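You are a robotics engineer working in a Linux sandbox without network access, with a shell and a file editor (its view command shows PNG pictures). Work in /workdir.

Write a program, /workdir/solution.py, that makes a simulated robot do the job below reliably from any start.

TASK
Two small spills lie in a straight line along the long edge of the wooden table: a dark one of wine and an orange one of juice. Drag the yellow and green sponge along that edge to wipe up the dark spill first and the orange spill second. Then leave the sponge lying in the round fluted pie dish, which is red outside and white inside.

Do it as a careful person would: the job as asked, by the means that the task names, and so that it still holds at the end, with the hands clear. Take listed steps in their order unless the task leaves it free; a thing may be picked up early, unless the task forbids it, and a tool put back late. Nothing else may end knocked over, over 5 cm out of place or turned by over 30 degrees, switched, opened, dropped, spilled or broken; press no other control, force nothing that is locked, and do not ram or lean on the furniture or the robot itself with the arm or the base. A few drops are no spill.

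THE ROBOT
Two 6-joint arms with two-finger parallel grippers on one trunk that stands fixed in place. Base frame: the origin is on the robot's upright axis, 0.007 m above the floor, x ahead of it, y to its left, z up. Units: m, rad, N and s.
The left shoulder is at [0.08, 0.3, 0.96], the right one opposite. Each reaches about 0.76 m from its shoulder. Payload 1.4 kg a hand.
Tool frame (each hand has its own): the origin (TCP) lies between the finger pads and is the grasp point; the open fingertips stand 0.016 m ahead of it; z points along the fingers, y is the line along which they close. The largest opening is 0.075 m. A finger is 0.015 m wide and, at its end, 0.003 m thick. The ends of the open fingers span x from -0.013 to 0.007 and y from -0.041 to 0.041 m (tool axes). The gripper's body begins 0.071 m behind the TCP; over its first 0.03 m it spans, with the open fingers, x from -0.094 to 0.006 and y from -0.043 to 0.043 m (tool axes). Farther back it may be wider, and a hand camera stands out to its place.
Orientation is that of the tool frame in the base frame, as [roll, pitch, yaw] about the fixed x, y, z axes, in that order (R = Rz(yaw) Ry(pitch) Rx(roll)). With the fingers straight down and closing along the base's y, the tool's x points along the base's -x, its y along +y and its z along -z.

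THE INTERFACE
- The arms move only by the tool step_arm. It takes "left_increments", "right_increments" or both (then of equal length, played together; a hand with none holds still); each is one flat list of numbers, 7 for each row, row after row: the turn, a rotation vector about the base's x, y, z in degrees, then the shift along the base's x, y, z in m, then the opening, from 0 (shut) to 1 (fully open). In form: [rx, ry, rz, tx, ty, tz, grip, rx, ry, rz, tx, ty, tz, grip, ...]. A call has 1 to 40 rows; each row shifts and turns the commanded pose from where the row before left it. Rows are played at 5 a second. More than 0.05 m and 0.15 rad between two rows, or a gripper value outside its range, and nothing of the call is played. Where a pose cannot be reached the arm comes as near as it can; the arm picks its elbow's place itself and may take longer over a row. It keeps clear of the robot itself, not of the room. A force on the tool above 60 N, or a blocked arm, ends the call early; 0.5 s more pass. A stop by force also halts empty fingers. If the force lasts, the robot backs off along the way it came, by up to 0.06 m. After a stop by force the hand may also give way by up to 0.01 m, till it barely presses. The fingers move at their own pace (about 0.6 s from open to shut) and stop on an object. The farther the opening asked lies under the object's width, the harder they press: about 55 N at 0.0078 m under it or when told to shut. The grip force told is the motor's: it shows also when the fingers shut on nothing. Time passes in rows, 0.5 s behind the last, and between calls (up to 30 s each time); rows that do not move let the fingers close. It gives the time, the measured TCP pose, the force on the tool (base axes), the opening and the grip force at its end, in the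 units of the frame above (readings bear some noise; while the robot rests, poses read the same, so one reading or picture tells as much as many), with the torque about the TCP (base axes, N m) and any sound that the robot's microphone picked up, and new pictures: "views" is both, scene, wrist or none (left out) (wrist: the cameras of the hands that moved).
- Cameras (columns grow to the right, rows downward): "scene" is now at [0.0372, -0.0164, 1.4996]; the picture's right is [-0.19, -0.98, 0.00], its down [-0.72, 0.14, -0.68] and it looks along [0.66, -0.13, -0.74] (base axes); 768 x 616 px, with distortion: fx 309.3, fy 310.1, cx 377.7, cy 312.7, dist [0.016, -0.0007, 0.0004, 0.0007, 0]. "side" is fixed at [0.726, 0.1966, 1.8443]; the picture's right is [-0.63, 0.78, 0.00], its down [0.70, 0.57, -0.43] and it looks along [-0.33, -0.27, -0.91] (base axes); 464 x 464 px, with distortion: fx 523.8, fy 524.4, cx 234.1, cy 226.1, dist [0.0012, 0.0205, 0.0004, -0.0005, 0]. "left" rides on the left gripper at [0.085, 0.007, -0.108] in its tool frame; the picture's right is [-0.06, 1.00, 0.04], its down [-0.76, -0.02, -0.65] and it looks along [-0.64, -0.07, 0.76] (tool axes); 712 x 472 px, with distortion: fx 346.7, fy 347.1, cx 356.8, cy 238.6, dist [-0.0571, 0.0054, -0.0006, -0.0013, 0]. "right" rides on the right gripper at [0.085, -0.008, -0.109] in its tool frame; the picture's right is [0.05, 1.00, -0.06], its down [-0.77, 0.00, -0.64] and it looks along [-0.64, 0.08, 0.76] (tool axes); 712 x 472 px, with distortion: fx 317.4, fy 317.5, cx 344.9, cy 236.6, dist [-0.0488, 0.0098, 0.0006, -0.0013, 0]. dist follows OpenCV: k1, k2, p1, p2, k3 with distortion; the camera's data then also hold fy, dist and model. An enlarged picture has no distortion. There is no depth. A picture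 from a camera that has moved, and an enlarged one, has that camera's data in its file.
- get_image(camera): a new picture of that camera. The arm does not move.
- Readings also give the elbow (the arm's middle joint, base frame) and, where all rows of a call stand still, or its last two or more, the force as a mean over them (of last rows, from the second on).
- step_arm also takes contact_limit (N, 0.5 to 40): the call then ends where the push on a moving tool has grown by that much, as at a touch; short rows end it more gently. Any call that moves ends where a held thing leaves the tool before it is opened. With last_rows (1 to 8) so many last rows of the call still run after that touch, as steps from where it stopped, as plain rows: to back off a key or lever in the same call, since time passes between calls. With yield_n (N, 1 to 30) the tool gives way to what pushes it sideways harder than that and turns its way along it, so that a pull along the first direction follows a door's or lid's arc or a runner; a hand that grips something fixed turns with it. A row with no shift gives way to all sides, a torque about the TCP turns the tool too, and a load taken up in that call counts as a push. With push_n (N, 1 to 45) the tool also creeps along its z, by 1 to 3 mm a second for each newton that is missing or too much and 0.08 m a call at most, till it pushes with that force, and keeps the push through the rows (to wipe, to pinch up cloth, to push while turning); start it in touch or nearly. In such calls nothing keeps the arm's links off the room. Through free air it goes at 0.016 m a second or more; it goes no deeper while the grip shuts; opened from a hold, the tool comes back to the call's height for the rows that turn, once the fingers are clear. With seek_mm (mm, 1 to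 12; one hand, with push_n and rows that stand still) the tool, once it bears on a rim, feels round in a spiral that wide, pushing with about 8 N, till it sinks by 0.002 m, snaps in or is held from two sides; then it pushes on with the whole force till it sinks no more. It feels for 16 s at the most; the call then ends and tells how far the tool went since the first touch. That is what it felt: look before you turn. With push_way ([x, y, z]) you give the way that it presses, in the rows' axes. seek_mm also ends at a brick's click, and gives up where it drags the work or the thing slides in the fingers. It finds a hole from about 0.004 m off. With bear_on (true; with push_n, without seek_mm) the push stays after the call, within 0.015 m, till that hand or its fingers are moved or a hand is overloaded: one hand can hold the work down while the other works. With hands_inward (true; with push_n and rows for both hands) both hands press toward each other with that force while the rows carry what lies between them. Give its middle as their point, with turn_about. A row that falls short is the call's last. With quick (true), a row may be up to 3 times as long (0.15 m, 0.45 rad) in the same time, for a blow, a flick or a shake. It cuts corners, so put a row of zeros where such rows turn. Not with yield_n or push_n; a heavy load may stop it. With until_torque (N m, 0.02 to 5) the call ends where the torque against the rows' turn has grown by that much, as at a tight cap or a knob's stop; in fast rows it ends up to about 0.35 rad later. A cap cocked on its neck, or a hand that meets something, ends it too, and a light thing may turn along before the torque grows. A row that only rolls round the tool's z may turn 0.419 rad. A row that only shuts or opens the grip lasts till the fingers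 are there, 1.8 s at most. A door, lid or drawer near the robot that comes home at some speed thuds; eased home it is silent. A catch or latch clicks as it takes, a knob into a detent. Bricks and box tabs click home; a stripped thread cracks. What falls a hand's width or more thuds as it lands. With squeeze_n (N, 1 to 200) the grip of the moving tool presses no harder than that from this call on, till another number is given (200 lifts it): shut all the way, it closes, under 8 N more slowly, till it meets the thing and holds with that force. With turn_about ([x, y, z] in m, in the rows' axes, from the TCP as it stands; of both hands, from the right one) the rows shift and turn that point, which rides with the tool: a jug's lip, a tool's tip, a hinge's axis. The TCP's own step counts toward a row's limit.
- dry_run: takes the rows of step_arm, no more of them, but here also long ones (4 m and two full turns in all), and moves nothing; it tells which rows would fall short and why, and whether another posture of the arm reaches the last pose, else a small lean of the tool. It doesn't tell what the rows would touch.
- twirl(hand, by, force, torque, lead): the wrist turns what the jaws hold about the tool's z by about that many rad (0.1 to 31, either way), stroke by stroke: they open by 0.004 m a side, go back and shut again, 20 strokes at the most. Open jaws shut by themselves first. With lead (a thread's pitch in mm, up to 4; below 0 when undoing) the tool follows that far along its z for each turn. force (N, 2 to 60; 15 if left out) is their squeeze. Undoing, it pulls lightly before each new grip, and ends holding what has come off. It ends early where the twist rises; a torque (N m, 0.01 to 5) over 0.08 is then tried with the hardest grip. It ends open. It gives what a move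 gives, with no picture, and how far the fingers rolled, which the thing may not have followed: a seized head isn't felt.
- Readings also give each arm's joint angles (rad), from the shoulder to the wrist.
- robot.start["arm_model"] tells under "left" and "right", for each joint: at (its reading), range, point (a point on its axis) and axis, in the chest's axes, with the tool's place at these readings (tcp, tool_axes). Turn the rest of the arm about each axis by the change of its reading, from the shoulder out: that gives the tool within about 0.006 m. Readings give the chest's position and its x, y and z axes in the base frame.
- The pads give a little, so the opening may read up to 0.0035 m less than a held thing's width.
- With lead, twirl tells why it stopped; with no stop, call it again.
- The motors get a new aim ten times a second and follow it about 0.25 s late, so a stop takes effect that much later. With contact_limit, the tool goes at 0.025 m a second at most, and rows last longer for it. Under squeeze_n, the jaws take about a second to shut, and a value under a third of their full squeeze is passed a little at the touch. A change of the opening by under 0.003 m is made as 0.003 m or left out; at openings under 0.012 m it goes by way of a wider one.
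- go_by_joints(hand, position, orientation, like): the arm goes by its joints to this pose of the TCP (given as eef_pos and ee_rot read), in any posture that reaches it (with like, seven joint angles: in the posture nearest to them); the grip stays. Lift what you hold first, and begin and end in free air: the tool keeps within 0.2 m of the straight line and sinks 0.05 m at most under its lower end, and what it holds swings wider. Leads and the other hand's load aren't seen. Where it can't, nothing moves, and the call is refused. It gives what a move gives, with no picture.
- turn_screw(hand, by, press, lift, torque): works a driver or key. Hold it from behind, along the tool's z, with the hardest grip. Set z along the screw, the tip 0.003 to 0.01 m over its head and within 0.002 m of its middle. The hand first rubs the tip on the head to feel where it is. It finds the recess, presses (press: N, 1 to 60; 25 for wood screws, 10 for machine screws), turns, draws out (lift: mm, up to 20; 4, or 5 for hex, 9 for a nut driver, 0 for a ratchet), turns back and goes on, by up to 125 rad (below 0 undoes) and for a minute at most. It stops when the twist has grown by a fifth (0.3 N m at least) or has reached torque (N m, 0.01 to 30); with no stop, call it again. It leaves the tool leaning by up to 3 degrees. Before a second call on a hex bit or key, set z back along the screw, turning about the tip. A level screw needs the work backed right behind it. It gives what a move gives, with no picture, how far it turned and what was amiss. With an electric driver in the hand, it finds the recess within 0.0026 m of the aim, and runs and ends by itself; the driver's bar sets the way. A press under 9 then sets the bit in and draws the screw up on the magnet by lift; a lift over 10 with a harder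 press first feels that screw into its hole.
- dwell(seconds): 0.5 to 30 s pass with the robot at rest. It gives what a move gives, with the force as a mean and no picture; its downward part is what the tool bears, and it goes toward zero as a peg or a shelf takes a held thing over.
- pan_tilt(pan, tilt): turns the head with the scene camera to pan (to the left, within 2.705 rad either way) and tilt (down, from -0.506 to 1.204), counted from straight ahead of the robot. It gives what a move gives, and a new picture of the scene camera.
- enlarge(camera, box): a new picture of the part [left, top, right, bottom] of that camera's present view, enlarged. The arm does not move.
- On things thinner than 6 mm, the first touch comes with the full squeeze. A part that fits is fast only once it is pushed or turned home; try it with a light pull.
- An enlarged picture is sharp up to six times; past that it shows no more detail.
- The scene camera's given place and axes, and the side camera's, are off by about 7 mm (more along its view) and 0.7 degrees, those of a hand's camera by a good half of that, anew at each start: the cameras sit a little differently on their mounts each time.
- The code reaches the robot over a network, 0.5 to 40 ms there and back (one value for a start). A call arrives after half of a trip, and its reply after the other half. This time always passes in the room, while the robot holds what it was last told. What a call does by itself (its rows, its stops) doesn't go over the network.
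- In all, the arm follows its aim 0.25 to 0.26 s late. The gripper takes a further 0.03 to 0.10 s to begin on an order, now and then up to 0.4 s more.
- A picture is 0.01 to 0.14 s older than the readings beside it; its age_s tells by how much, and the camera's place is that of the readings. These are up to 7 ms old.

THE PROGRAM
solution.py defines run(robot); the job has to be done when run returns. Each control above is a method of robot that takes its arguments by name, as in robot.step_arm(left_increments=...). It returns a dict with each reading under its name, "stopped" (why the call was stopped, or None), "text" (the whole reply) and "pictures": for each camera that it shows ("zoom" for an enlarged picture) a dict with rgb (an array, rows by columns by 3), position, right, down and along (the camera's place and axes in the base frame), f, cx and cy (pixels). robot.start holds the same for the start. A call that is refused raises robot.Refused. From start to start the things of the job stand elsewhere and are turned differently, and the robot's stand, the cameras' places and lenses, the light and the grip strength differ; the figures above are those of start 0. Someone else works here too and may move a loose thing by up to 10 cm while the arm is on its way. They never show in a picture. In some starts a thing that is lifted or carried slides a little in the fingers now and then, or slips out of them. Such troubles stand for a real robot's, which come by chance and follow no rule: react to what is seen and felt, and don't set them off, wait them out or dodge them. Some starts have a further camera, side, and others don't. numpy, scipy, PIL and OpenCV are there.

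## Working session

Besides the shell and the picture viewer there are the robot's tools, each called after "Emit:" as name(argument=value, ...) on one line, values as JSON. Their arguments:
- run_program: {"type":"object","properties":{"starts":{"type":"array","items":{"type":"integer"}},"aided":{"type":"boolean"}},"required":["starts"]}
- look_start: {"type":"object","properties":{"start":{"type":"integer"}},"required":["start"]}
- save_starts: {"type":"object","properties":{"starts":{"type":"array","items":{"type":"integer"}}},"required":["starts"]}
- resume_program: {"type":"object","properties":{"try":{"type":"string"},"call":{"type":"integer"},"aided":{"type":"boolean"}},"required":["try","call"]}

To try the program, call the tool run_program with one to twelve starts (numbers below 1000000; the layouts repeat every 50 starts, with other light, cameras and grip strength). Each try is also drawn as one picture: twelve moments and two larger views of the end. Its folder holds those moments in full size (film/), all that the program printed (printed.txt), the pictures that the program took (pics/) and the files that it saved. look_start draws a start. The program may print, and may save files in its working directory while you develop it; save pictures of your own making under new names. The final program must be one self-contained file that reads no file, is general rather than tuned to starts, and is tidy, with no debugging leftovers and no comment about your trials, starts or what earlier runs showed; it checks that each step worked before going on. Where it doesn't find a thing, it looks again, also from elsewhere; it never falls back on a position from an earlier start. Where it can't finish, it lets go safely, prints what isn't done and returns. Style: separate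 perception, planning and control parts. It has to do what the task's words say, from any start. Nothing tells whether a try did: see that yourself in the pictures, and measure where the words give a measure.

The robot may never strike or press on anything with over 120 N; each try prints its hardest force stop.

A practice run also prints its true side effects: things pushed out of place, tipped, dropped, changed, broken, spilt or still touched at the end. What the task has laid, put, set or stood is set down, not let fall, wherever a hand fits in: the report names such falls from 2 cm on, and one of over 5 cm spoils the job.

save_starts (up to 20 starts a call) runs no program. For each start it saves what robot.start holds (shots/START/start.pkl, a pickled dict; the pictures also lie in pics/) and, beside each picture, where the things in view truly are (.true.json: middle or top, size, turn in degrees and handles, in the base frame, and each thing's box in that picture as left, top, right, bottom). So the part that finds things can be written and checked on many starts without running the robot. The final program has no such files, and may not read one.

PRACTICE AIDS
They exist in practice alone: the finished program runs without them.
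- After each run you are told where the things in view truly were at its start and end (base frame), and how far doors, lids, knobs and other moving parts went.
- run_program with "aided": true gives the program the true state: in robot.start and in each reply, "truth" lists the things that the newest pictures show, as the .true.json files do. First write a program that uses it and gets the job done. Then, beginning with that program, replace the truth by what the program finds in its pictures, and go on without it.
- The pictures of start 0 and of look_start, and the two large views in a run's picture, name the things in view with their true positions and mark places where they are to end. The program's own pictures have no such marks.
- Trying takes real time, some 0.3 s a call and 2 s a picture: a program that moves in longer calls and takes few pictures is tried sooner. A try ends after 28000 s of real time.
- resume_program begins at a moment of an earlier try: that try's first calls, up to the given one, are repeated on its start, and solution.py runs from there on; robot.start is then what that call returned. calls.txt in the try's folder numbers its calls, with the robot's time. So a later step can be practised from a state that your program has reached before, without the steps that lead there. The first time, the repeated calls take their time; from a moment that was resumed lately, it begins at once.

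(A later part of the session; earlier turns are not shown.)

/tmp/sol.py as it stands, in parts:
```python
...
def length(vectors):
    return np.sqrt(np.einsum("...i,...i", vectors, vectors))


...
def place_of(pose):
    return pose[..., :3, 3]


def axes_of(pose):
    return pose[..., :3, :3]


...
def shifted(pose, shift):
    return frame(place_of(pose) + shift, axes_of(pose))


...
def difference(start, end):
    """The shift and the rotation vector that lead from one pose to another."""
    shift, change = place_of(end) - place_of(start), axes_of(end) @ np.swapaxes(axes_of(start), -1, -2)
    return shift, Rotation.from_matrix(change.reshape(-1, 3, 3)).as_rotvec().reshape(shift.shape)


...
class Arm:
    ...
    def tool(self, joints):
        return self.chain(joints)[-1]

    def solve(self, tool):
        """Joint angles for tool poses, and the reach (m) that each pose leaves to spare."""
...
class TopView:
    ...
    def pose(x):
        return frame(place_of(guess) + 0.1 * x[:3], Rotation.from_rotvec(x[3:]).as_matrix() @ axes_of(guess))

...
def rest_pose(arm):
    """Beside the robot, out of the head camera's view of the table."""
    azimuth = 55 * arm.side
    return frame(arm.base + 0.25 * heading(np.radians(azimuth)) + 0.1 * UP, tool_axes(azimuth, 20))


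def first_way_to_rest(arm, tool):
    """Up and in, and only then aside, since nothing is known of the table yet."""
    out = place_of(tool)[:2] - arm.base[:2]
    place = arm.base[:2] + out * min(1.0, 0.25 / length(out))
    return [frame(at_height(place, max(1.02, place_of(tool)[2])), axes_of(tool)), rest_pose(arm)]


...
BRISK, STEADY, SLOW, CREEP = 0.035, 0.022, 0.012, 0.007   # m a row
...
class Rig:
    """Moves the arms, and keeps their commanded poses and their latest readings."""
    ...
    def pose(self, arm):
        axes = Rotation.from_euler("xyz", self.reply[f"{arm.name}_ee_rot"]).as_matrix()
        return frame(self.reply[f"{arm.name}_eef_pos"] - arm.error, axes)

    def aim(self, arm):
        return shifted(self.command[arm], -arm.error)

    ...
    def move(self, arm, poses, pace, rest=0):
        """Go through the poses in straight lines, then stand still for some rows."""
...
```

```bash
cd /workdir; ls runs | tail -8; cat runs/029_start8/log.txt | cut -c1-260 | tail -120
```

```text
027_start12
028_start12
029_start12
029_start2
029_start3
029_start5
029_start7
029_start8
    t=45.4 right at [ 0.551 -0.258  0.943] err [-1.  2.  5.] rot [ 0.2 -0.5  0.1] F [2.2, 1.2, 1.0] w 0.075 0.1
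    t=46.3 right at [ 0.55  -0.26   0.935] err [-2.  2.  1.] rot [0.1 0.1 0. ] F [3.7, 2.5, 1.6] w 0.075 0.2
    t=47.4 right at [ 0.553 -0.267  0.924] err [-2.  1.  0.] rot [-0.1  0.2 -0. ] F [7.3, 3.7, 1.9] w 0.075 0.2
    t=48.9 right at [ 0.553 -0.267  0.926] err [-1.  1.  2.] rot [-0.5 -0.1 -0.1] F [2.4, 1.3, 2.0] w 0.0366 8.1
    t=50.2 right at [ 0.55  -0.268  0.962] err [-3. -1.  2.] rot [-0.5  0.2 -0. ] F [-12.6, -3.5, -4.4] w 0.0364 7.8
wipe Rgrip42/0 (0.554,-0.240,0.900,9) (0.575,-0.041,0.900,9) (0.559,-0.040,0.900,9) (0.548,-0.149,0.900,9) via (0.553,-0.266,0.960,110) (0.553,-0.266,0.960,110) (0.554,-0.240,0.960,9)
    t=55.5 right at [ 0.552 -0.237  0.955] err [-2.  3. -5.] rot [-0.2  1.  -0.2] F [4.9, 1.3, -0.4] w 0.0364 6.9
    t=66.5 right at [ 0.548 -0.143  0.919] err [ 9.  8. 12.] rot [ 1.1 -3.1  0.2] F [3.1, 1.7, 1.7] w 0.0366 8.8
    t=68.0 right at [ 0.544 -0.144  0.953] err [-4.  4. -7.] rot [-0.1  0.9  0.2] F [8.1, 2.9, 0.1] w 0.0364 7.5
    t=69.3 right at [ 0.554 -0.213  0.959] err [ 3.  2. -1.] rot [-0.3 -0.  -0.3] F [8.4, 1.8, 0.7] w 0.0364 8.0
  pic11 enlarge scene truth [0.56, -0.228, 0.949] 25 top 0.97 
  scene sponge (0.553,-0.266,0.900,114) dish [0.782 0.06 ] 0.127 glasses [0.64  0.331] [ 0.749 -0.321] wine [ 0.563 -0.08 ] wet [0. 0.] [35. 34.] juice [0.577 0.073] wet [0. 0.] [30. 28.]
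The wine is wiped up.
  spill visible True juice [0.577 0.073] wet [0. 0.] [30. 28.]
set aside Rgrip42/0 (0.536,-0.026,0.900,165) via (0.551,-0.215,0.960,21) (0.551,-0.215,0.960,21) (0.536,-0.026,0.960,165)
    t=73.2 right at [ 0.536 -0.024  0.963] err [-0.  1.  3.] rot [ 0.1 -0.2  0.4] F [-10.0, -8.1, -4.2] w 0.0364 7.7
    t=74.9 right at [ 0.533 -0.025  0.924] err [ 3.  3. 14.] rot [ 0.5 -1.5  0.1] F [2.1, 2.3, 3.8] w 0.0366 8.4
    t=76.2 right at [ 0.532 -0.026  0.919] err [2. 2. 9.] rot [ 0.1 -1.   0.1] F [-0.2, 0.6, 1.8] w 0.075 0.1
    t=78.5 right at [ 0.495 -0.015  0.982] err [-1.  1. -9.] rot [-0.5  1.   0.5] F [-1.2, 0.1, -3.1] w 0.075 0.0
  pic12 get_image right truth [0.537, -0.036, 0.913] 169 top 0.928 
    t=82.9 right at [ 0.193 -0.489  1.066] err [-4.  1.  1.] rot [-0.4  0.1 -0.2] F [-1.9, 3.7, -5.0] w 0.075 0.0
  pic13 enlarge scene truth [0.537, -0.036, 0.913] 169 top 0.928 
  spill visible True juice [0.577 0.073] wet [0. 0.] [30. 28.]
  scene sponge (0.533,-0.032,0.900,169) dish [0.782 0.06 ] 0.127 glasses [ 0.749 -0.321] [0.64  0.333] juice [0.577 0.073] wet [0. 0.] [30. 28.]
take Lgrip35/20 (0.533,-0.032,0.900,169) via (0.203,0.505,1.060,55) (0.203,0.505,1.060,55) (0.503,0.063,0.988,151)
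    t=89.1 left at [0.5   0.067 0.99 ] err [-3.  4.  2.] rot [-0.2 -0.4  0.7] F [-4.2, 1.6, -1.2] w 0.075 0.0
  pic14 enlarge scene truth [0.537, -0.036, 0.913] 169 top 0.928 
  scene sponge (0.533,-0.032,0.900,169) dish [0.782 0.058] 0.127 glasses [ 0.749 -0.321] [0.64  0.333] juice [0.577 0.073] wet [0. 0.] [30. 28.]
  pic15 get_image left truth [0.537, -0.036, 0.913] 169 top 0.928 
  measured (0.539,-0.046,0.915,167) expected (0.533,-0.032,0.900,169) error so far [0. 0. 0.]
    t=91.2 left at [ 0.484 -0.022  0.995] err [-2. -1.  4.] rot [-0.4 -0.3 -0.1] F [-8.1, 6.5, -4.2] w 0.075 0.1
    t=92.9 left at [ 0.496 -0.024  0.965] err [-2. -1.  2.] rot [0.1 0.2 0.3] F [-0.9, 1.0, 0.7] w 0.075 0.0
  pic16 get_image left truth [0.537, -0.036, 0.913] 169 top 0.928 
  measured (0.531,-0.035,0.895,169) expected (0.533,-0.032,0.900,169) error so far [ 0.005 -0.013  0.015]
    t=94.3 left at [ 0.502 -0.024  0.955] err [-1.  0.  2.] rot [-0.  -0.  -0.4] F [-8.1, 7.9, -3.7] w 0.075 0.0
    t=95.3 left at [ 0.502 -0.025  0.957] err [0. 1. 4.] rot [-0.2 -0.1 -0.2] F [-6.2, 5.5, -1.9] w 0.075 0.0
  pic17 get_image left truth [0.537, -0.036, 0.913] 169 top 0.928 
  measured (0.531,-0.035,0.899,169) expected (0.533,-0.032,0.900,169) error so far [ 0.003 -0.016  0.01 ]
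    t=96.5 left at [ 0.504 -0.025  0.946] err [0. 2. 2.] rot [ 0.1  0.3 -0.1] F [2.4, -1.1, 1.4] w 0.075 0.1
    t=97.4 left at [ 0.503 -0.026  0.946] err [ 0.  2. -0.] rot [ 0.1  0.2 -0.2] F [0.9, 0.9, 0.2] w 0.075 0.1
    t=98.5 left at [ 0.508 -0.029  0.945] err [0. 1. 6.] rot [-0.3 -0.4 -0.1] F [-0.5, 0.4, 0.1] w 0.075 0.1
    t=99.5 left at [ 0.507 -0.027  0.93 ] err [-1.  1. -4.] rot [0.6 0.7 0.1] F [-0.2, 1.1, -0.7] w 0.075 0.1
    t=100.4 left at [ 0.509 -0.029  0.945] err [ 0. -0.  6.] rot [-0.5 -0.5 -0.1] F [-4.4, 3.6, -2.5] w 0.075 0.1
    t=101.3 left at [ 0.508 -0.028  0.933] err [-0.  0. -1.] rot [ 0.4  0.4 -0. ] F [2.9, -3.0, 1.6] w 0.075 0.0
    t=102.2 left at [ 0.508 -0.027  0.933] err [-1.  0. -5.] rot [ 0.4  0.6 -0. ] F [0.4, -0.3, -1.2] w 0.075 0.0
    t=103.1 left at [ 0.509 -0.028  0.948] err [ 0. -0.  6.] rot [-0.4 -0.4  0. ] F [-5.1, 4.8, -1.7] w 0.075 0.0
    t=104.0 left at [ 0.507 -0.026  0.93 ] err [-1.  1. -7.] rot [0.7 0.8 0. ] F [10.9, -9.0, 3.7] w 0.075 0.1
Setback: the fingers did not get down beside the sponge.
    t=106.1 left at [ 0.473 -0.019  0.998] err [  2.  -1. -10.] rot [ 0.6  0.9 -0.3] F [2.6, -2.7, -0.3] w 0.075 0.0
    t=110.3 left at [0.201 0.525 1.053] err [-2.  2.  2.] rot [0.3 0.2 0.5] F [-1.5, -2.7, -3.6] w 0.075 0.1
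  pic18 enlarge scene truth [0.537, -0.036, 0.913] 169 top 0.928 
  spill visible True juice [0.577 0.073] wet [0. 0.] [30. 28.]
  scene sponge (0.534,-0.032,0.900,169) dish [0.782 0.06 ] 0.127 glasses [ 0.751 -0.322] [0.64  0.333] juice [0.577 0.073] wet [0. 0.] [30. 28.]
take Lgrip42/0 (0.534,-0.032,0.900,169) via (0.203,0.523,1.051,55) (0.203,0.523,1.051,55) (0.461,0.066,0.984,180)
    t=116.4 left at [0.459 0.069 0.984] err [-2.  3.  0.] rot [0.2 0.3 0.7] F [-3.5, 3.6, -1.3] w 0.075 0.0
  pic19 enlarge scene truth [0.537, -0.036, 0.913] 169 top 0.928 
  scene sponge (0.534,-0.032,0.900,169) dish [0.782 0.059] 0.127 glasses [ 0.749 -0.321] [0.64  0.333] juice [0.577 0.073] wet [0. 0.] [30. 28.]
    t=118.3 left at [ 0.502 -0.023  0.991] err [2. 3. 4.] rot [-0.9 -0.4  0.3] F [-7.3, 8.1, -4.5] w 0.075 0.0
    t=119.8 left at [ 0.511 -0.029  0.969] err [0. 3. 7.] rot [-0.6 -0.3  0.3] F [-0.8, 1.6, 1.3] w 0.075 0.0
    t=120.7 left at [ 0.512 -0.029  0.968] err [0. 2. 9.] rot [-0.7 -0.4  0.3] F [-1.4, 2.1, 1.0] w 0.075 0.1
  pic20 get_image left truth [0.537, -0.036, 0.913] 169 top 0.928 
  measured (0.533,-0.031,0.902,169) expected (0.534,-0.032,0.900,169) error so far [ 0.001 -0.019  0.009]
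    t=122.2 left at [ 0.518 -0.032  0.954] err [-0. -0. 10.] rot [-0.6 -0.7  0.2] F [-0.2, -1.1, 1.9] w 0.075 0.1
    t=123.1 left at [ 0.518 -0.03   0.95 ] err [-1. -1.  7.] rot [-0.3 -0.3  0.3] F [-0.4, 0.9, 1.4] w 0.075 0.1
  pic21 get_image left truth [0.537, -0.036, 0.913] 169 top 0.928 
  measured (0.533,-0.031,0.901,170) expected (0.534,-0.032,0.900,169) error so far [-0.    -0.017  0.011]
    t=124.2 left at [ 0.521 -0.029  0.944] err [-1.  0.  4.] rot [ 0.1 -0.  -0.1] F [-5.7, 4.4, -1.3] w 0.075 0.0
    t=125.3 left at [ 0.526 -0.031  0.938] err [-2.  1.  4.] rot [ 0.2 -0.   0.1] F [-7.0, 6.2, -1.7] w 0.075 0.1
    t=126.6 left at [ 0.533 -0.032  0.925] err [-3.  1.  4.] rot [0.2 0.1 0.1] F [-6.6, 4.6, -1.9] w 0.075 0.1
    t=128.1 left at [ 0.535 -0.034  0.928] err [-1. -1.  8.] rot [-0.3 -0.5  0.1] F [-5.7, 3.4, -0.3] w 0.0364 8.4
    t=129.4 left at [ 0.534 -0.033  0.965] err [ 1. -1.  5.] rot [-0.4 -0.5  0.1] F [-7.6, 5.7, -3.4] w 0.0364 8.0
wipe Lgrip42/0 (0.576,-0.008,0.900,144) (0.589,0.111,0.900,144) (0.573,0.113,0.900,144) (0.561,0.004,0.900,144) via (0.552,-0.014,0.960,147) (0.552,-0.014,0.960,147) (0.576,-0.008,0.960,144)
    t=132.7 left at [ 0.576 -0.008  0.965] err [-0.  0.  5.] rot [-0.  -0.3  0.5] F [-12.1, 6.0, -3.8] w 0.0364 7.6
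    t=142.1 left at [0.561 0.008 0.924] err [ 7. -1. 19.] rot [-1.2 -2.4  0.2] F [-1.5, 1.1, 2.4] w 0.0366 8.0
    t=143.6 left at [0.563 0.005 0.964] err [2. 2. 4.] rot [ 0.2 -0.3  0.1] F [-9.0, 6.2, -3.6] w 0.0364 7.4
    t=146.0 left at [0.579 0.197 0.954] err [ 0. -3. -6.] rot [0.4 1.2 0.1] F [5.0, -1.7, 1.3] w 0.0364 7.7
  pic22 enlarge scene truth [0.578, 0.185, 0.94] 162 top 0.96 
  scene sponge (0.534,-0.032,0.900,169) dish [0.782 0.059] 0.127 glasses [ 0.749 -0.321] [0.64  0.333] juice [0.577 0.073] wet [0. 0.] [30. 28.]
The juice is wiped up.
  spill visible True 
set aside Lgrip42/0 (0.555,0.153,0.900,165) via (0.579,0.200,0.960,162) (0.579,0.200,0.960,162) (0.555,0.153,0.960,165)
    t=148.4 left at [0.553 0.153 0.954] err [-1. -0. -6.] rot [0.6 1.4 0.1] F [9.9, -2.1, 2.1] w 0.0364 7.7
    t=150.1 left at [0.551 0.154 0.923] err [ 4. -1. 14.] rot [-0.4 -1.5  0.1] F [2.8, -1.1, 3.9] w 0.0366 8.9
    t=151.6 left at [0.549 0.154 0.921] err [ 2. -2. 12.] rot [-0.2 -1.2  0.1] F [1.5, 0.3, 2.8] w 0.0745 0.0
    t=153.9 left at [0.513 0.164 0.986] err [ 0.  0. -8.] rot [ 0.3  0.9 -0.2] F [0.2, 0.4, -2.4] w 0.0745 0.2
  pic23 get_image left truth [0.55, 0.146, 0.913] 164 top 0.928 
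    t=157.6 left at [0.201 0.52  1.047] err [-3. -0. -1.] rot [0.4 0.3 0.3] F [-1.6, -2.6, -4.7] w 0.0745 0.0
  pic24 enlarge scene truth [0.55, 0.146, 0.913] 164 top 0.928 
  spill visible True 
  scene sponge (0.546,0.145,0.900,165) dish [0.782 0.059] 0.127 glasses [ 0.749 -0.321] [0.64  0.333] 
take Lgrip35/20 (0.546,0.145,0.900,165) via (0.204,0.521,1.048,55) (0.204,0.521,1.048,55) (0.516,0.217,0.972,162)
    t=162.9 left at [0.515 0.217 0.972] err [-1.  0.  1.] rot [0.4 0.1 0.9] F [-5.7, 1.7, -2.3] w 0.0745 0.0
  pic25 enlarge scene truth [0.55, 0.146, 0.913] 164 top 0.928 
  scene sponge (0.546,0.145,0.900,165) dish [0.782 0.06 ] 0.127 glasses [ 0.749 -0.321] [0.64  0.333] 
    t=164.4 left at [0.501 0.159 0.991] err [2. 1. 0.] rot [ 0.2  0.4 -0. ] F [1.6, -0.1, 0.6] w 0.0745 0.1
    t=166.0 left at [0.507 0.155 0.975] err [1. 1. 7.] rot [-0.1 -0.4 -0. ] F [0.6, 1.2, 0.8] w 0.0745 0.1
    t=166.9 left at [0.508 0.155 0.97 ] err [1. 1. 7.] rot [-0.1 -0.3  0. ] F [0.0, 1.1, 2.7] w 0.0745 0.0
  pic26 get_image left truth [0.55, 0.146, 0.913] 164 top 0.928 
  measured (0.552,0.155,0.895,164) expected (0.546,0.145,0.900,165) error so far [-0.001 -0.016  0.012]
    t=168.5 left at [0.514 0.154 0.954] err [1. 0. 7.] rot [ 0.1 -0.5  0.7] F [-0.1, 0.0, 2.4] w 0.0745 0.1
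  pic27 get_image left truth [0.55, 0.146, 0.913] 164 top 0.928 
  measured (0.547,0.146,0.899,164) expected (0.546,0.145,0.900,165) error so far [ 0.006 -0.006  0.007]
    t=169.8 left at [0.516 0.153 0.947] err [ 0. -0.  5.] rot [ 0.2 -0.4  0.6] F [-0.5, 0.1, 1.7] w 0.0745 0.0
    t=170.9 left at [0.52  0.152 0.94 ] err [-0. -1.  7.] rot [ 0.1 -0.5  0.5] F [-0.4, 0.2, 1.1] w 0.0745 0.2
    t=172.2 left at [0.527 0.152 0.927] err [ 0. -0.  9.] rot [ 0.1 -0.6  0.6] F [-0.4, -0.1, 1.5] w 0.0745 0.1
    t=173.5 left at [0.529 0.151 0.927] err [ 2. -1.  9.] rot [-0.2 -1.1  0.2] F [0.6, -0.6, 2.8] w 0.0371 8.4
    t=174.8 left at [0.525 0.151 0.956] err [-2.  1. -4.] rot [0.4 0.6 0.2] F [-5.2, 1.5, -3.6] w 0.0367 7.2
place Lgrip35/20 (0.708,0.084,1.000,165) (0.722,0.080,0.964,165) (0.735,0.076,0.927,165) via (0.526,0.151,0.960,164) (0.526,0.151,0.960,164) (0.681,0.092,1.015,165)
    t=178.2 left at [0.681 0.095 1.02 ] err [-0.  4.  5.] rot [ 0.2 -0.2  0.2] F [-12.8, 5.2, -4.6] w 0.0367 7.3
  pic28 enlarge scene truth [0.704, 0.092, 1.001] 165 top 1.032 
  scene sponge (0.546,0.145,0.900,165) dish [0.782 0.057] 0.126 glasses [ 0.749 -0.321] [0.64  0.333] 
    t=180.8 left at [0.707 0.085 0.946] err [ 7. -0. 29.] rot [-1.  -3.7  0.4] F [-8.4, 2.7, 0.9] w 0.0369 7.3
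Setback: the left arm stopped: out of reach.
    t=184.9 left at [0.652 0.099 0.97 ] err [ -8.   1. -39.] rot [ 0.2  0.2 -0.2] F [6.8, -2.9, 0.8] w 0.075 0.1
    t=189.1 left at [0.185 0.509 1.02 ] err [-11.  -1. -34.] rot [ 0.2 -0.1  0.2] F [-2.0, -3.9, -4.6] w 0.075 0.0
  pic29 enlarge scene truth [0.709, 0.094, 0.92] 169 top 0.935 NEW pie dish [0.76, 0.078, 0.919] 
  spill visible True 
  scene sponge (0.698,0.096,0.908,169) dish [0.747 0.08 ] 0.127 glasses [ 0.749 -0.321] [0.64  0.333] 
The sponge lies in the pie dish.
Rpin(-0,45,-88) Rgrip42/0 wipe:wine aside Lgrip35/20 [the fingers did not get down beside the sponge] Lgrip42/0 wipe:juice aside Lgrip35/20 place [the left arm stopped: out of reach]
```

View /workdir/runs/029_start8/film.png

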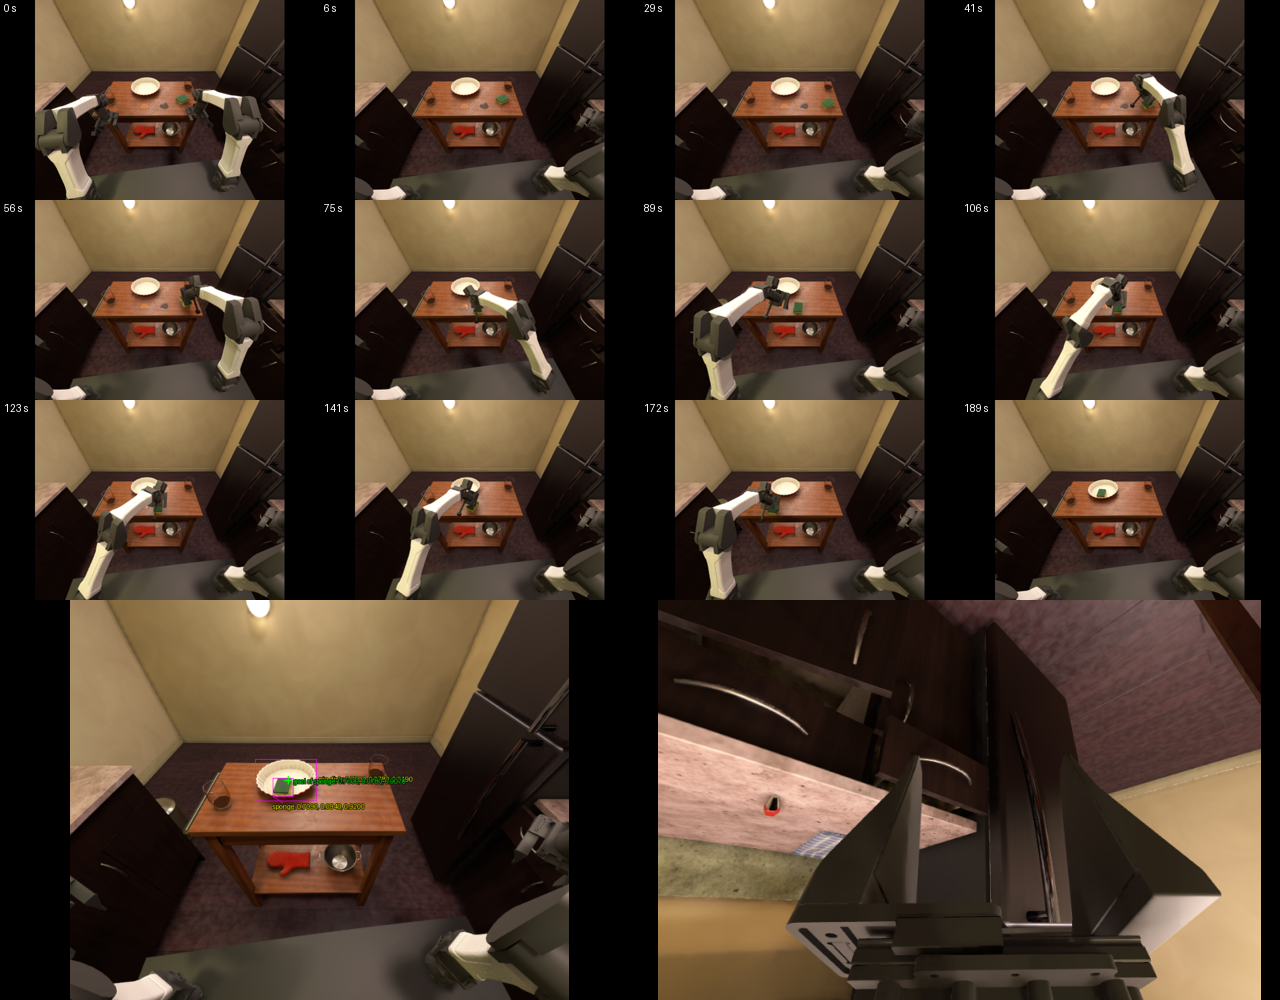

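```bash
cd /workdir && ls runs/029_start8; tail -12 runs/029_start8/calls.txt | cut -c1-400; python - <<'E'
import pickle
s=pickle.load(open('runs/029_start8/shots.pkl','rb'))
print(s[-2]['reply']['text'])
print(s[-1]['reply']['text'])
E
```

```text
calls.txt
film
film.png
log.txt
pics
printed.txt
shots.pkl
solution.py
104 169.8 s step_arm
105 170.9 s step_arm
106 172.2 s step_arm
107 173.5 s step_arm
108 174.8 s step_arm
109 178.2 s step_arm
110 178.2 s enlarge
111 180.8 s step_arm
112 182.8 s step_arm
113 184.9 s step_arm
114 189.1 s step_arm
115 189.2 s enlarge
t: 178.2
left_eef_pos: [0.6879, 0.0901, 1.025]
left_ee_rot: [3.133, 1.033, 2.876]
left_force: [-12.8, 5.2, -4.6]
left_moment: [-0.03, -0.1, -0.02]
left_grip_width: 0.0367
left_grip_force: 7.3
left_joint angles: [0.339, 0.974, 0.0, 0.524, 0.611, 1.642, 0.037]
left_elbow: [0.2849, 0.2209, 1.108]
right_eef_pos: [0.1995, -0.5039, 1.0612]
right_ee_rot: [-3.135, 0.353, 2.18]
right_force: [-1.2, 3.3, -2.6]
right_moment: [-0.05, 0.01, -0.08]
right_grip_width: 0.075
right_grip_force: 0.1
right_joint angles: [-0.965, -0.202, 0.0, 1.676, 1.314, 1.578, -0.003]
right_elbow: [0.041, -0.2728, 1.2191]
left joints allow a turn about the tool's z of: [2.094, -1.92]
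chest position: [0.0001, -0.0003, 0.96]
chest axes: [[1.0, 0.0, 0.0], [0.0, 1.0, 0.0], [0.0, 0.0, 1.0]]
head pan, tilt: [-0.105, 0.812]
t: 189.1
left_eef_pos: [0.1926, 0.5039, 1.0257]
left_ee_rot: [3.141, 0.352, -2.178]
left_force: [-2.0, -3.9, -4.6]
left_moment: [0.06, -0.02, 0.06]
left_grip_width: 0.075
left_grip_force: 0.0
left_joint angles: [-0.997, -0.25, 0.0, 1.859, 1.182, 1.56, -0.03]
left_elbow: [0.035, 0.2621, 1.2159]
right_eef_pos: [0.1995, -0.5038, 1.0612]
right_ee_rot: [-3.135, 0.353, 2.18]
right_force: [-1.6, 1.7, -2.6]
right_moment: [-0.05, 0.0, -0.06]
right_grip_width: 0.075
right_grip_force: 0.0
right_joint angles: [-0.965, -0.202, 0.0, 1.676, 1.314, 1.578, -0.003]
right_elbow: [0.041, -0.2728, 1.2191]
left joints allow a turn about the tool's z of: [2.094, -2.269]
chest position: [0.0001, -0.0003, 0.96]
chest axes: [[1.0, 0.0, 0.0], [0.0, 1.0, 0.0], [0.0, 0.0, 1.0]]
head pan, tilt: [-0.105, 0.812]
```

```bash
cd /workdir && cat > solution.py <<'E'
import numpy as np
def show(r):
    print('\n'.join(l for l in r['text'].split('\n') if not l.startswith(('right','chest','head','left_moment','left_elbow','left joints')))); print('stopped',r['stopped'], [k for k in r if not k.startswith(('left','right'))]); print()
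def run(robot):
    show(robot.start)
    show(robot.dry_run(left_increments=[0,0,0,0,0,0,0.48]))
    show(robot.dry_run(left_increments=[0,0,0,0.3,0,0,0.48]))
    r=robot.step_arm(left_increments=[0,0,0,0,0,0,1]*3); show(r)
    show(robot.dry_run(left_increments=[0,0,0,0,0,0,1]))
    p=np.array(r['left_eef_pos'])+[-0.02,0,0.05]
    print(p,r['left_ee_rot'])
    r=robot.go_by_joints(hand='left',position=p.tolist(),orientation=r['left_ee_rot'],like=r['left_joint angles']); show(r)
    r=robot.step_arm(left_increments=[0,0,0,-0.02,0,0.01,1]*10); show(r)
E
```

```text
(no output)
```

Emit:
resume_program(try="029_start8", call=111)

```text
start 8: the program ran to its end; ended at 186 s after 6 calls; force stops 0; side effects: none; picture: runs/030_start8/film.png
truly, at the start (base frame, m): sponge middle [0.608, -0.243, 0.913]; pie dish middle [0.796, 0.057, 0.919], turned -1.0 degrees; wine glass middle [0.653, 0.34, 0.949], turned 41.0 degrees; wine glass middle [0.755, -0.336, 0.949], turned 93.0 degrees
truly, at the end (base frame, m): sponge middle [0.738, 0.08, 0.92]; pie dish middle [0.788, 0.059, 0.919], turned -1.0 degrees; wine glass middle [0.653, 0.34, 0.949], turned 41.0 degrees
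t: 180.8
left_eef_pos: [0.7142, 0.0794, 0.9514]
left_ee_rot: [3.135, 1.031, 2.88]
left_force: [-8.1, 3.3, 1.4]
left_grip_width: 0.0369
left_grip_force: 8.0
left_joint angles: [0.34, 1.121, 0.0, 0.543, 0.449, 1.644, 0.04]
stopped None ['stopped', 'text', 't', 'chest position', 'chest axes', 'head pan, tilt', 'pictures', 'arm_model']

every row is in reach
stopped None ['stopped', 'text', 'every row is in reach', 'pictures']

left hand would fall short: row 1 (row 1: the arm is stretched; short by 0.294 m and 0.0 rad; no clear posture reaches the last pose from here)
stopped None ['stopped', 'text', 'pictures']

t: 182.7
left_eef_pos: [0.7172, 0.0797, 0.9579]
left_ee_rot: [3.136, 1.056, 2.883]
left_force: [7.0, -2.2, 0.8]
left_mean force: [2.81, -0.88, 0.21]
left_grip_width: 0.075
left_grip_force: 0.1
left_joint angles: [0.339, 1.112, 0.0, 0.548, 0.428, 1.644, 0.04]
left hand out of reach, approached as far as the arm can: row 1 (row 1: the arm is stretched; short by 0.0 m and 0.087 rad)
stopped None ['stopped', 'text', 't', 'chest position', 'chest axes', 'head pan, tilt', 'pictures']

every row is in reach
stopped None ['stopped', 'text', 'every row is in reach', 'pictures']

[0.6972 0.0797 1.0079] [3.136, 1.056, 2.883]
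t: 183.5
left_eef_pos: [0.6996, 0.0817, 1.0013]
left_ee_rot: [3.133, 1.052, 2.878]
left_force: [1.0, 0.2, -1.8]
left_grip_width: 0.075
left_grip_force: 0.1
left_joint angles: [0.346, 1.018, 0.0, 0.553, 0.522, 1.651, 0.042]
stopped None ['stopped', 'text', 't', 'chest position', 'chest axes', 'head pan, tilt', 'pictures']

t: 186.0
left_eef_pos: [0.5012, 0.0777, 1.1064]
left_ee_rot: [3.137, 1.058, 2.878]
left_force: [5.4, -3.3, 2.1]
left_grip_width: 0.075
left_grip_force: 0.0
left_joint angles: [0.536, 0.161, 0.0, 1.48, 0.461, 1.813, 0.136]
stopped None ['stopped', 'text', 't', 'chest position', 'chest axes', 'head pan, tilt', 'pictures']
```

```bash
cd /workdir && cat src/*.py > solution.py && cat >> solution.py <<'E'

def run(robot):
    np.set_printoptions(linewidth=200, suppress=True, precision=4)
    rig=Rig(robot)
    for arm in rig.arms:
        n=arm.name
        rig.move(arm, first_way_to_rest(arm, rig.pose(arm)), BRISK)
        def goto(T):
            rig.reply=robot.go_by_joints(hand=n,position=place_of(T).tolist(),orientation=Rotation.from_matrix(axes_of(T)).as_euler('xyz').tolist(),like=rig.reply[n+'_joint angles']); rig.command[arm]=T
            print('goto',rig.reply['t'],rig.reply['stopped'],difference(T,rig.pose(arm)))
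        print('before',rig.reply['t'],difference(rest_pose(arm),rig.pose(arm)))
        goto(rest_pose(arm))
        j=np.array(rig.reply[n+'_joint angles']); print(j, arm.solve(rig.pose(arm))[0])
        for q in ([0.3,1.1,0,0.45,0.05,0],[-0.4,0.9,0,0.3,0.5,1.0],[0,0.6,0,0.9,-0.6,-1]):
            out=[]
            for el in (0.6,0.55,0.5,0.46,0.42,0.36,0.3,0.24):
                q[2]=el; T=arm.tool(np.array(q)); s,w=difference(rig.aim(arm),T)
                r=robot.dry_run(**{n+'_increments':(np.r_[np.degrees(w)/20,s/20,1].tolist())*20+[0,0,0,0,0,0,1]*2})
                out.append(f"{el}:{arm.solve(T)[1]*1000:.1f} {'ok' if 'every' in r['text'] else r['text'][20:140]}")
            print(*out,sep=' | ')
    T=arm.tool(np.array([0,0.5,0.9,0.6,0,0])); rig.move(arm,[T],BRISK); goto(T)
    d=place_of(T)-arm.base; d/=length(d)
    for far in (0.02,0.03,0.04,0.05):
        print('spare',arm.solve(shifted(T,far*d))[1])
        for sg in (1,0,0,-1):
            rig.reply=r=robot.step_arm(**{n+'_increments':np.r_[0,0,0,sg*far*d/4,1].tolist()*4}); print('  ',sg,r['stopped'],[l for l in r['text'].split('\n') if 'reach' in l],difference(T,rig.pose(arm)),r[n+'_joint angles'][3])
        goto(T)
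E
```

```text
(no output)
```

Emit:
run_program(starts=[8], aided=true)

```text
start 8: the program ran to its end; ended at 36 s after 74 calls; force stops 0; side effects: sponge was laid on the spill, not wiped over it; picture: runs/031_start8/film.png
truly, at the start (base frame, m): sponge middle [0.608, -0.243, 0.913]; pie dish middle [0.796, 0.057, 0.919], turned -1.0 degrees; wine glass middle [0.653, 0.34, 0.949], turned 41.0 degrees; wine glass middle [0.755, -0.336, 0.949], turned 93.0 degrees
truly, at the end (base frame, m): sponge middle [0.608, -0.243, 0.913]; pie dish middle [0.796, 0.057, 0.919], turned -1.0 degrees; wine glass middle [0.755, -0.336, 0.949], turned 93.0 degrees
0.9 ok | 0.3:0.2 ok | 0.24:0.0 ok
0.6:8.3 ok | 0.55:6.2 ok | 0.5:4.4 ok | 0.46:3.1 ok | 0.42:2.1 ok | 0.36:0.9 ok | 0.3:0.2 ok | 0.24:0.0 ok
0.6:8.3 ok | 0.55:6.2 ok | 0.5:4.4 ok | 0.46:3.1 ok | 0.42:2.1 ok | 0.36:0.9 ok | 0.3:0.2 ok | 0.24:0.0 ok
goto 12.2 None (array([-0.003 , -0.0014,  0.0037]), array([ 0.0053,  0.0005, -0.0131]))
spare 0.009569452516737242
   1 None [] (array([ 0.0179, -0.0012,  0.0088]), array([ 0.0055, -0.0075, -0.0122])) 0.648
   0 None [] (array([ 0.0178, -0.0013,  0.0089]), array([ 0.0055, -0.0075, -0.0122])) 0.649
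   0 None [] (array([ 0.0178, -0.0013,  0.0089]), array([ 0.0055, -0.0075, -0.0122])) 0.649
   -1 None [] (array([ 0.002 , -0.0012, -0.0044]), array([ 0.0054,  0.0105, -0.0112])) 0.892
goto 18.2 None (array([ 0.0021, -0.0012, -0.0046]), array([ 0.0054,  0.0105, -0.0112]))
spare 0.00038701771096716353
   1 None [] (array([0.028 , 0.0002, 0.0104]), array([ 0.0006, -0.0054, -0.0061])) 0.401
   0 None [] (array([0.0278, 0.0004, 0.0103]), array([ 0.0006, -0.0034, -0.0071])) 0.401
   0 None [] (array([0.0278, 0.0004, 0.0103]), array([ 0.0006, -0.0034, -0.0071])) 0.401
   -1 None [] (array([ 0.003 , -0.0019, -0.0093]), array([ 0.0008,  0.0196, -0.0072])) 0.895
goto 24.2 None (array([ 0.0028, -0.0016, -0.0075]), array([ 0.0007,  0.0156, -0.0071]))
spare -0.008825288679147003
   1 None ['right hand out of reach, approached as far as the arm can: row 4 (row 4: the arm is stretched; short by 0.01 m and 0.0 rad)'] (array([0.0274, 0.0005, 0.017 ]), array([ 0.0014, -0.0174, -0.0053])) 0.339
   0 None [] (array([0.0274, 0.0005, 0.0171]), array([ 0.0014, -0.0174, -0.0053])) 0.339
   0 None [] (array([0.0274, 0.0005, 0.0171]), array([ 0.0014, -0.0174, -0.0053])) 0.339
   -1 None [] (array([-0.008 , -0.0022, -0.0171]), array([ 0.0008,  0.0296, -0.0072])) 1.019
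goto 30.2 None (array([-0.0018, -0.0018,  0.0083]), array([ 0.0014, -0.0204, -0.0063]))
spare -0.018065921435512444
   1 None ['right hand out of reach, approached as far as the arm can: row 3 (row 3: the arm is stretched; short by 0.007 m and 0.0 rad)'] (array([0.027 , 0.0009, 0.0246]), array([ 0.0013, -0.0364, -0.0053])) 0.307
   0 None [] (array([0.027 , 0.0009, 0.0246]), array([ 0.0013, -0.0364, -0.0053])) 0.307
   0 None [] (array([0.027 , 0.0009, 0.0246]), array([ 0.0013, -0.0364, -0.0053])) 0.307
   -1 None [] (array([-0.0167, -0.0023, -0.0172]), array([ 0.0008,  0.0266, -0.0092])) 1.091
goto 36.1 None (array([-0.0022, -0.0014,  0.0072]), array([ 0.0014, -0.0194, -0.0053]))
```

```bash
cd /workdir && grep -v "^    t=" runs/029_start12/log.txt | cut -c1-250 | head -60; grep -v "^    t=" runs/029_start7/log.txt | grep -A4 "^wipe" | cut -c1-250; ls runs/029_start12/pics runs/029_start7/pics | grep png | tr '\n' ' '
```

```text
  pic0 get_image left truth [0.359, 0.1, 0.921] 96 top 0.937 NEW pie dish [0.421, -0.162, 0.927] NEW wine glass [0.517, 0.204, 0.957] NEW wine glass [0.561, -0.434, 0.957] 
  pic1 get_image right truth [0.359, 0.1, 0.921] 96 top 0.937 
  pic2 get_image scene truth [0.359, 0.1, 0.921] 96 top 0.937 
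  pic3 enlarge scene truth [0.359, 0.1, 0.921] 96 top 0.937 
  scene sponge (0.375,0.102,0.900,95) dish [ 0.433 -0.16 ] 0.134 glasses [0.538 0.206] [ 0.569 -0.428] wine [0.659 0.007] wet [0. 0.] [33. 33.] juice [ 0.664 -0.153] wet [0. 0.] [31. 27.]
take Lgrip42/0 (0.375,0.102,0.900,95) via (0.203,0.505,1.060,55) (0.203,0.505,1.060,55) (0.361,0.157,0.990,95)
  pic4 enlarge scene truth [0.359, 0.1, 0.921] 96 top 0.937 
  scene sponge (0.375,0.102,0.900,95) dish [ 0.433 -0.16 ] 0.134 glasses [ 0.569 -0.428] [0.538 0.206] wine [0.659 0.007] wet [0. 0.] [33. 33.] juice [ 0.664 -0.153] wet [0. 0.] [31. 27.]
  pic5 get_image left truth [0.359, 0.1, 0.921] 96 top 0.937 
  measured (0.361,0.102,0.900,95) expected (0.375,0.102,0.900,95) error so far [0. 0. 0.]
  pic6 get_image left truth [0.359, 0.1, 0.921] 96 top 0.937 
  measured (0.376,0.103,0.899,95) expected (0.375,0.102,0.900,95) error so far [-0.014 -0.    -0.   ]
  pic7 get_image left truth [0.359, 0.1, 0.921] 96 top 0.937 
  measured (0.376,0.102,0.900,95) expected (0.375,0.102,0.900,95) error so far [-0.013  0.001 -0.001]
set aside Lgrip42/0 (0.634,0.094,0.900,0) via (0.375,0.102,0.960,95) (0.580,0.056,0.973,163) (0.634,0.094,0.960,0)
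  pic8 get_image left truth [0.612, 0.086, 0.921] 1 top 0.937 
  pic9 enlarge scene truth [0.612, 0.086, 0.921] 1 top 0.937 
  spill visible True wine [0.659 0.007] wet [0. 0.] [33. 33.] juice [ 0.664 -0.153] wet [0. 0.] [31. 27.]
  scene sponge (0.631,0.088,0.900,1) dish [ 0.433 -0.16 ] 0.134 glasses [0.536 0.208] [ 0.569 -0.428] wine [0.659 0.007] wet [0. 0.] [33. 33.] juice [ 0.664 -0.153] wet [0. 0.] [31. 27.]
drag over Rpin(45,54,-70) (0.631,0.088,0.900,1) (0.658,0.040,0.900,1) (0.660,-0.066,0.900,1) via (0.605,-0.116,1.056,122) (0.605,-0.116,1.056,122) (0.628,-0.011,1.009,123)
  pic10 enlarge scene truth [0.612, 0.086, 0.921] 1 top 0.937 
  scene sponge (0.631,0.088,0.900,1) dish [ 0.433 -0.16 ] 0.134 glasses [0.538 0.208] [ 0.569 -0.428] wine [0.659 0.007] wet [0. 0.] [33. 33.] juice [ 0.664 -0.153] wet [0. 0.] [31. 27.]
  pic11 get_image right truth [0.612, 0.086, 0.921] 1 top 0.937 
  measured (0.609,0.088,0.929,1) expected (0.631,0.088,0.900,1) error so far [0. 0. 0.]
  pic12 get_image right truth [0.612, 0.086, 0.921] 1 top 0.937 
  measured (0.633,0.094,0.891,1) expected (0.631,0.088,0.900,1) error so far [-0.022 -0.     0.029]
  pic13 enlarge scene truth [0.648, -0.047, 0.921] 6 top 0.937 
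  spill visible False wine [0.659 0.007] wet [25.  1.] [ 8. 28.] juice [ 0.664 -0.153] wet [0. 0.] [31. 27.]
  scene sponge (0.664,-0.046,0.900,5) dish [ 0.433 -0.16 ] 0.134 glasses [0.538 0.206] [ 0.569 -0.428] wine [0.659 0.007] wet [25.  1.] [ 8. 28.] juice [ 0.664 -0.153] wet [0. 0.] [31. 27.]
drag over Lpin(-15,54,-88) (0.664,-0.046,0.900,5) (0.664,-0.045,0.900,5) (0.663,0.033,0.900,5) via (0.216,0.504,1.061,55) (0.491,0.025,1.038,78) (0.627,-0.006,1.032,78)
  pic14 enlarge scene truth [0.648, -0.047, 0.921] 6 top 0.937 
  scene sponge (0.664,-0.046,0.900,5) dish [ 0.433 -0.16 ] 0.134 glasses [ 0.569 -0.428] [0.534 0.197] wine [0.659 0.007] wet [25.  1.] [ 8. 28.] juice [ 0.664 -0.153] wet [0. 0.] [31. 27.]
  pic15 get_image left truth [0.648, -0.047, 0.921] 6 top 0.937 
  measured (0.666,-0.048,0.898,5) expected (0.664,-0.046,0.900,5) error so far [-0.013  0.001 -0.001]
  pic16 enlarge scene truth [0.649, 0.017, 0.921] 3 top 0.937 
  spill visible False wine [0.659 0.007] wet [21.  0.] [ 6. 29.] juice [ 0.664 -0.153] wet [0. 0.] [31. 27.]
  scene sponge (0.667,0.019,0.900,3) dish [ 0.433 -0.16 ] 0.134 glasses [0.538 0.206] [ 0.569 -0.428] wine [0.659 0.007] wet [21.  0.] [ 6. 29.] juice [ 0.664 -0.153] wet [0. 0.] [31. 27.]
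drag over Lpin(-0,54,-88) (0.667,0.019,0.900,3) (0.661,0.001,0.900,3) (0.663,-0.061,0.900,3) via (0.340,0.486,1.071,60) (0.526,0.112,1.108,63) (0.605,0.036,1.065,61)
  pic17 enlarge scene truth [0.649, 0.017, 0.921] 3 top 0.937 
  scene sponge (0.667,0.019,0.900,3) dish [ 0.433 -0.16 ] 0.134 glasses [0.538 0.208] [ 0.569 -0.428] wine [0.659 0.007] wet [21.  0.] [ 6. 29.] juice [ 0.664 -0.153] wet [0. 0.] [31. 27.]
  pic18 get_image left truth [0.649, 0.017, 0.921] 3 top 0.937 
  measured (0.666,0.021,0.897,3) expected (0.667,0.019,0.900,3) error so far [-0.011 -0.001 -0.003]
  pic19 enlarge scene truth [0.653, -0.057, 0.921] 4 top 0.937 
The wine is wiped up.
  spill visible True juice [ 0.664 -0.153] wet [0. 0.] [31. 27.]
  scene sponge (0.670,-0.056,0.900,4) dish [ 0.433 -0.16 ] 0.134 glasses [0.538 0.206] [ 0.569 -0.428] juice [ 0.664 -0.153] wet [0. 0.] [31. 27.]
drag over Rpin(15,45,88) (0.670,-0.056,0.900,4) (0.666,-0.070,0.900,4) (0.669,-0.226,0.900,4) via (0.299,-0.483,1.036,115) (0.299,-0.483,1.036,115) (0.626,-0.109,1.024,113)
  pic20 enlarge scene truth [0.653, -0.057, 0.921] 4 top 0.937 
  scene sponge (0.670,-0.056,0.900,4) dish [ 0.432 -0.158] 0.133 glasses [0.538 0.206] [ 0.569 -0.428] juice [ 0.664 -0.153] wet [0. 0.] [31. 27.]
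  pic21 get_image right truth [0.653, -0.057, 0.921] 4 top 0.937 
  measured (0.672,-0.061,0.899,4) expected (0.670,-0.056,0.900,4) error so far [-0.02   0.005  0.02 ]
  pic22 enlarge scene truth [0.661, -0.215, 0.921] 3 top 0.937 
The juice is wiped up.
  spill visible True 
  scene sponge (0.677,-0.215,0.900,2) dish [ 0.433 -0.16 ] 0.134 glasses [0.538 0.206] [ 0.569 -0.428] 
take Rgrip42/20 (0.677,-0.215,0.900,2) via (0.469,-0.298,1.046,172) (0.469,-0.298,1.046,172) (0.615,-0.276,0.989,0)
  pic23 enlarge scene truth [0.661, -0.215, 0.921] 3 top 0.937 
  scene sponge (0.677,-0.215,0.900,2) dish [ 0.433 -0.159] 0.134 glasses [0.538 0.206] [ 0.569 -0.428] 
  pic24 get_image right truth [0.661, -0.215, 0.921] 3 top 0.937 
  measured (0.679,-0.215,0.896,2) expected (0.677,-0.215,0.900,2) error so far [-0.018  0.001  0.019]
wipe Rgrip42/0 (0.567,-0.206,0.900,33) (0.556,-0.004,0.900,33) (0.540,-0.005,0.900,33) (0.546,-0.116,0.900,33) via (0.590,-0.059,0.960,25) (0.590,-0.059,0.960,25) (0.567,-0.206,0.960,33)
  pic11 enlarge scene truth [0.571, -0.183, 0.957] 35 top 0.976 
  scene sponge (0.590,-0.059,0.900,25) dish [0.764 0.132] 0.128 glasses [0.549 0.361] [ 0.725 -0.246] wine [ 0.55  -0.046] wet [0. 0.] [37. 34.] juice [0.541 0.118] wet [0. 0.] [31. 29.]
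The wine is wiped up.
  spill visible True juice [0.541 0.118] wet [0. 0.] [31. 29.]
--
wipe Lgrip42/20 (0.557,-0.042,0.900,153) (0.547,0.157,0.900,153) (0.531,0.156,0.900,153) (0.537,0.047,0.900,153) via (0.474,0.025,0.960,2) (0.474,0.025,0.960,2) (0.539,-0.033,0.960,153)
  pic18 enlarge scene truth [0.489, 0.224, 0.955] 145 top 0.975 
  scene sponge (0.494,0.025,0.900,180) dish [0.764 0.132] 0.128 glasses [ 0.725 -0.246] [0.549 0.361] juice [0.541 0.118] wet [0. 0.] [31. 29.]
  spill visible True juice [0.541 0.118] wet [-29.  -6.] [12. 19.]
wipe Lgrip42/20 (0.565,-0.070,0.900,138) (0.554,0.131,0.900,138) (0.538,0.130,0.900,138) (0.544,0.019,0.900,138) via (0.476,0.244,0.960,147) (0.476,0.244,0.960,147) (0.550,-0.057,0.960,138)
  pic19 enlarge scene truth [0.49, 0.226, 0.954] 159 top 0.973 
  scene sponge (0.494,0.025,0.900,180) dish [0.764 0.132] 0.128 glasses [ 0.725 -0.246] [0.549 0.361] juice [0.541 0.118] wet [-29.  -6.] [12. 19.]
The juice is wiped up.
  spill visible True 
000_left.png 000_right.png 000_scene.png 000_side.png 001_left.png 003_right.png 005_scene.png 006_zoom.png 009_zoom.png 010_left.png 014_left.png 017_left.png 030_left.png 032_zoom.png 035_zoom.png 036_right.png 040_right.png 047_zoom.png 050_zoom.png 054_left.png 060_zoom.png 063_zoom.png 067_left.png 073_zoom.png 076_zoom.png 085_right.png 091_zoom.png 094_zoom.png 097_right.png 099_right.png 108_zoom.png 113_right.png 115_zoom.png 000_left.png 000_right.png 000_scene.png 000_side.png 001_left.png 003_right.png 006_scene.png 007_zoom.png 010_zoom.png 011_right.png 021_right.png 027_zoom.png 030_zoom.png 033_right.png 037_right.png 051_zoom.png 057_right.png 060_zoom.png 063_zoom.png 064_left.png 068_left.png 071_left.png 085_zoom.png 092_zoom.png 095_zoom.png 099_left.png 102_zoom.png 
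```

```bash
cd /workdir && cat dev/mont.py; python dev/mont.py 2 900 runs/029_start7/pics/{060,085,092,102}_zoom.png runs/029_start12/pics/{047,115}_zoom.png 2>&1; ls runs/029_start12/pics | grep zoom.png | tr '\n' ' '
```

```text
import sys,cv2,numpy as np
# usage: mont.py cols width files...
cols=int(sys.argv[1]); w=int(sys.argv[2]); fs=sys.argv[3:]
ims=[]
for f in fs:
    im=cv2.imread(f); im=cv2.resize(im,(w,int(im.shape[0]*w/im.shape[1])),interpolation=cv2.INTER_AREA)
    cv2.putText(im,'/'.join(f.replace('/pics','').split('/')[-2:])[-30:],(3,14),0,0.45,(0,255,0),1); ims.append(im)
while len(ims)%cols: ims.append(np.zeros_like(ims[-1]))
rows=[]
for r in range(0,len(ims),cols):
    h=max(i.shape[0] for i in ims[r:r+cols]); rows.append(np.hstack([np.pad(i,((0,h-i.shape[0]),(0,0),(0,0))) for i in ims[r:r+cols]]))
cv2.imwrite('/workdir/m.png',np.vstack(rows))
006_zoom.png 009_zoom.png 032_zoom.png 035_zoom.png 047_zoom.png 050_zoom.png 060_zoom.png 063_zoom.png 073_zoom.png 076_zoom.png 091_zoom.png 094_zoom.png 108_zoom.png 115_zoom.png 
```

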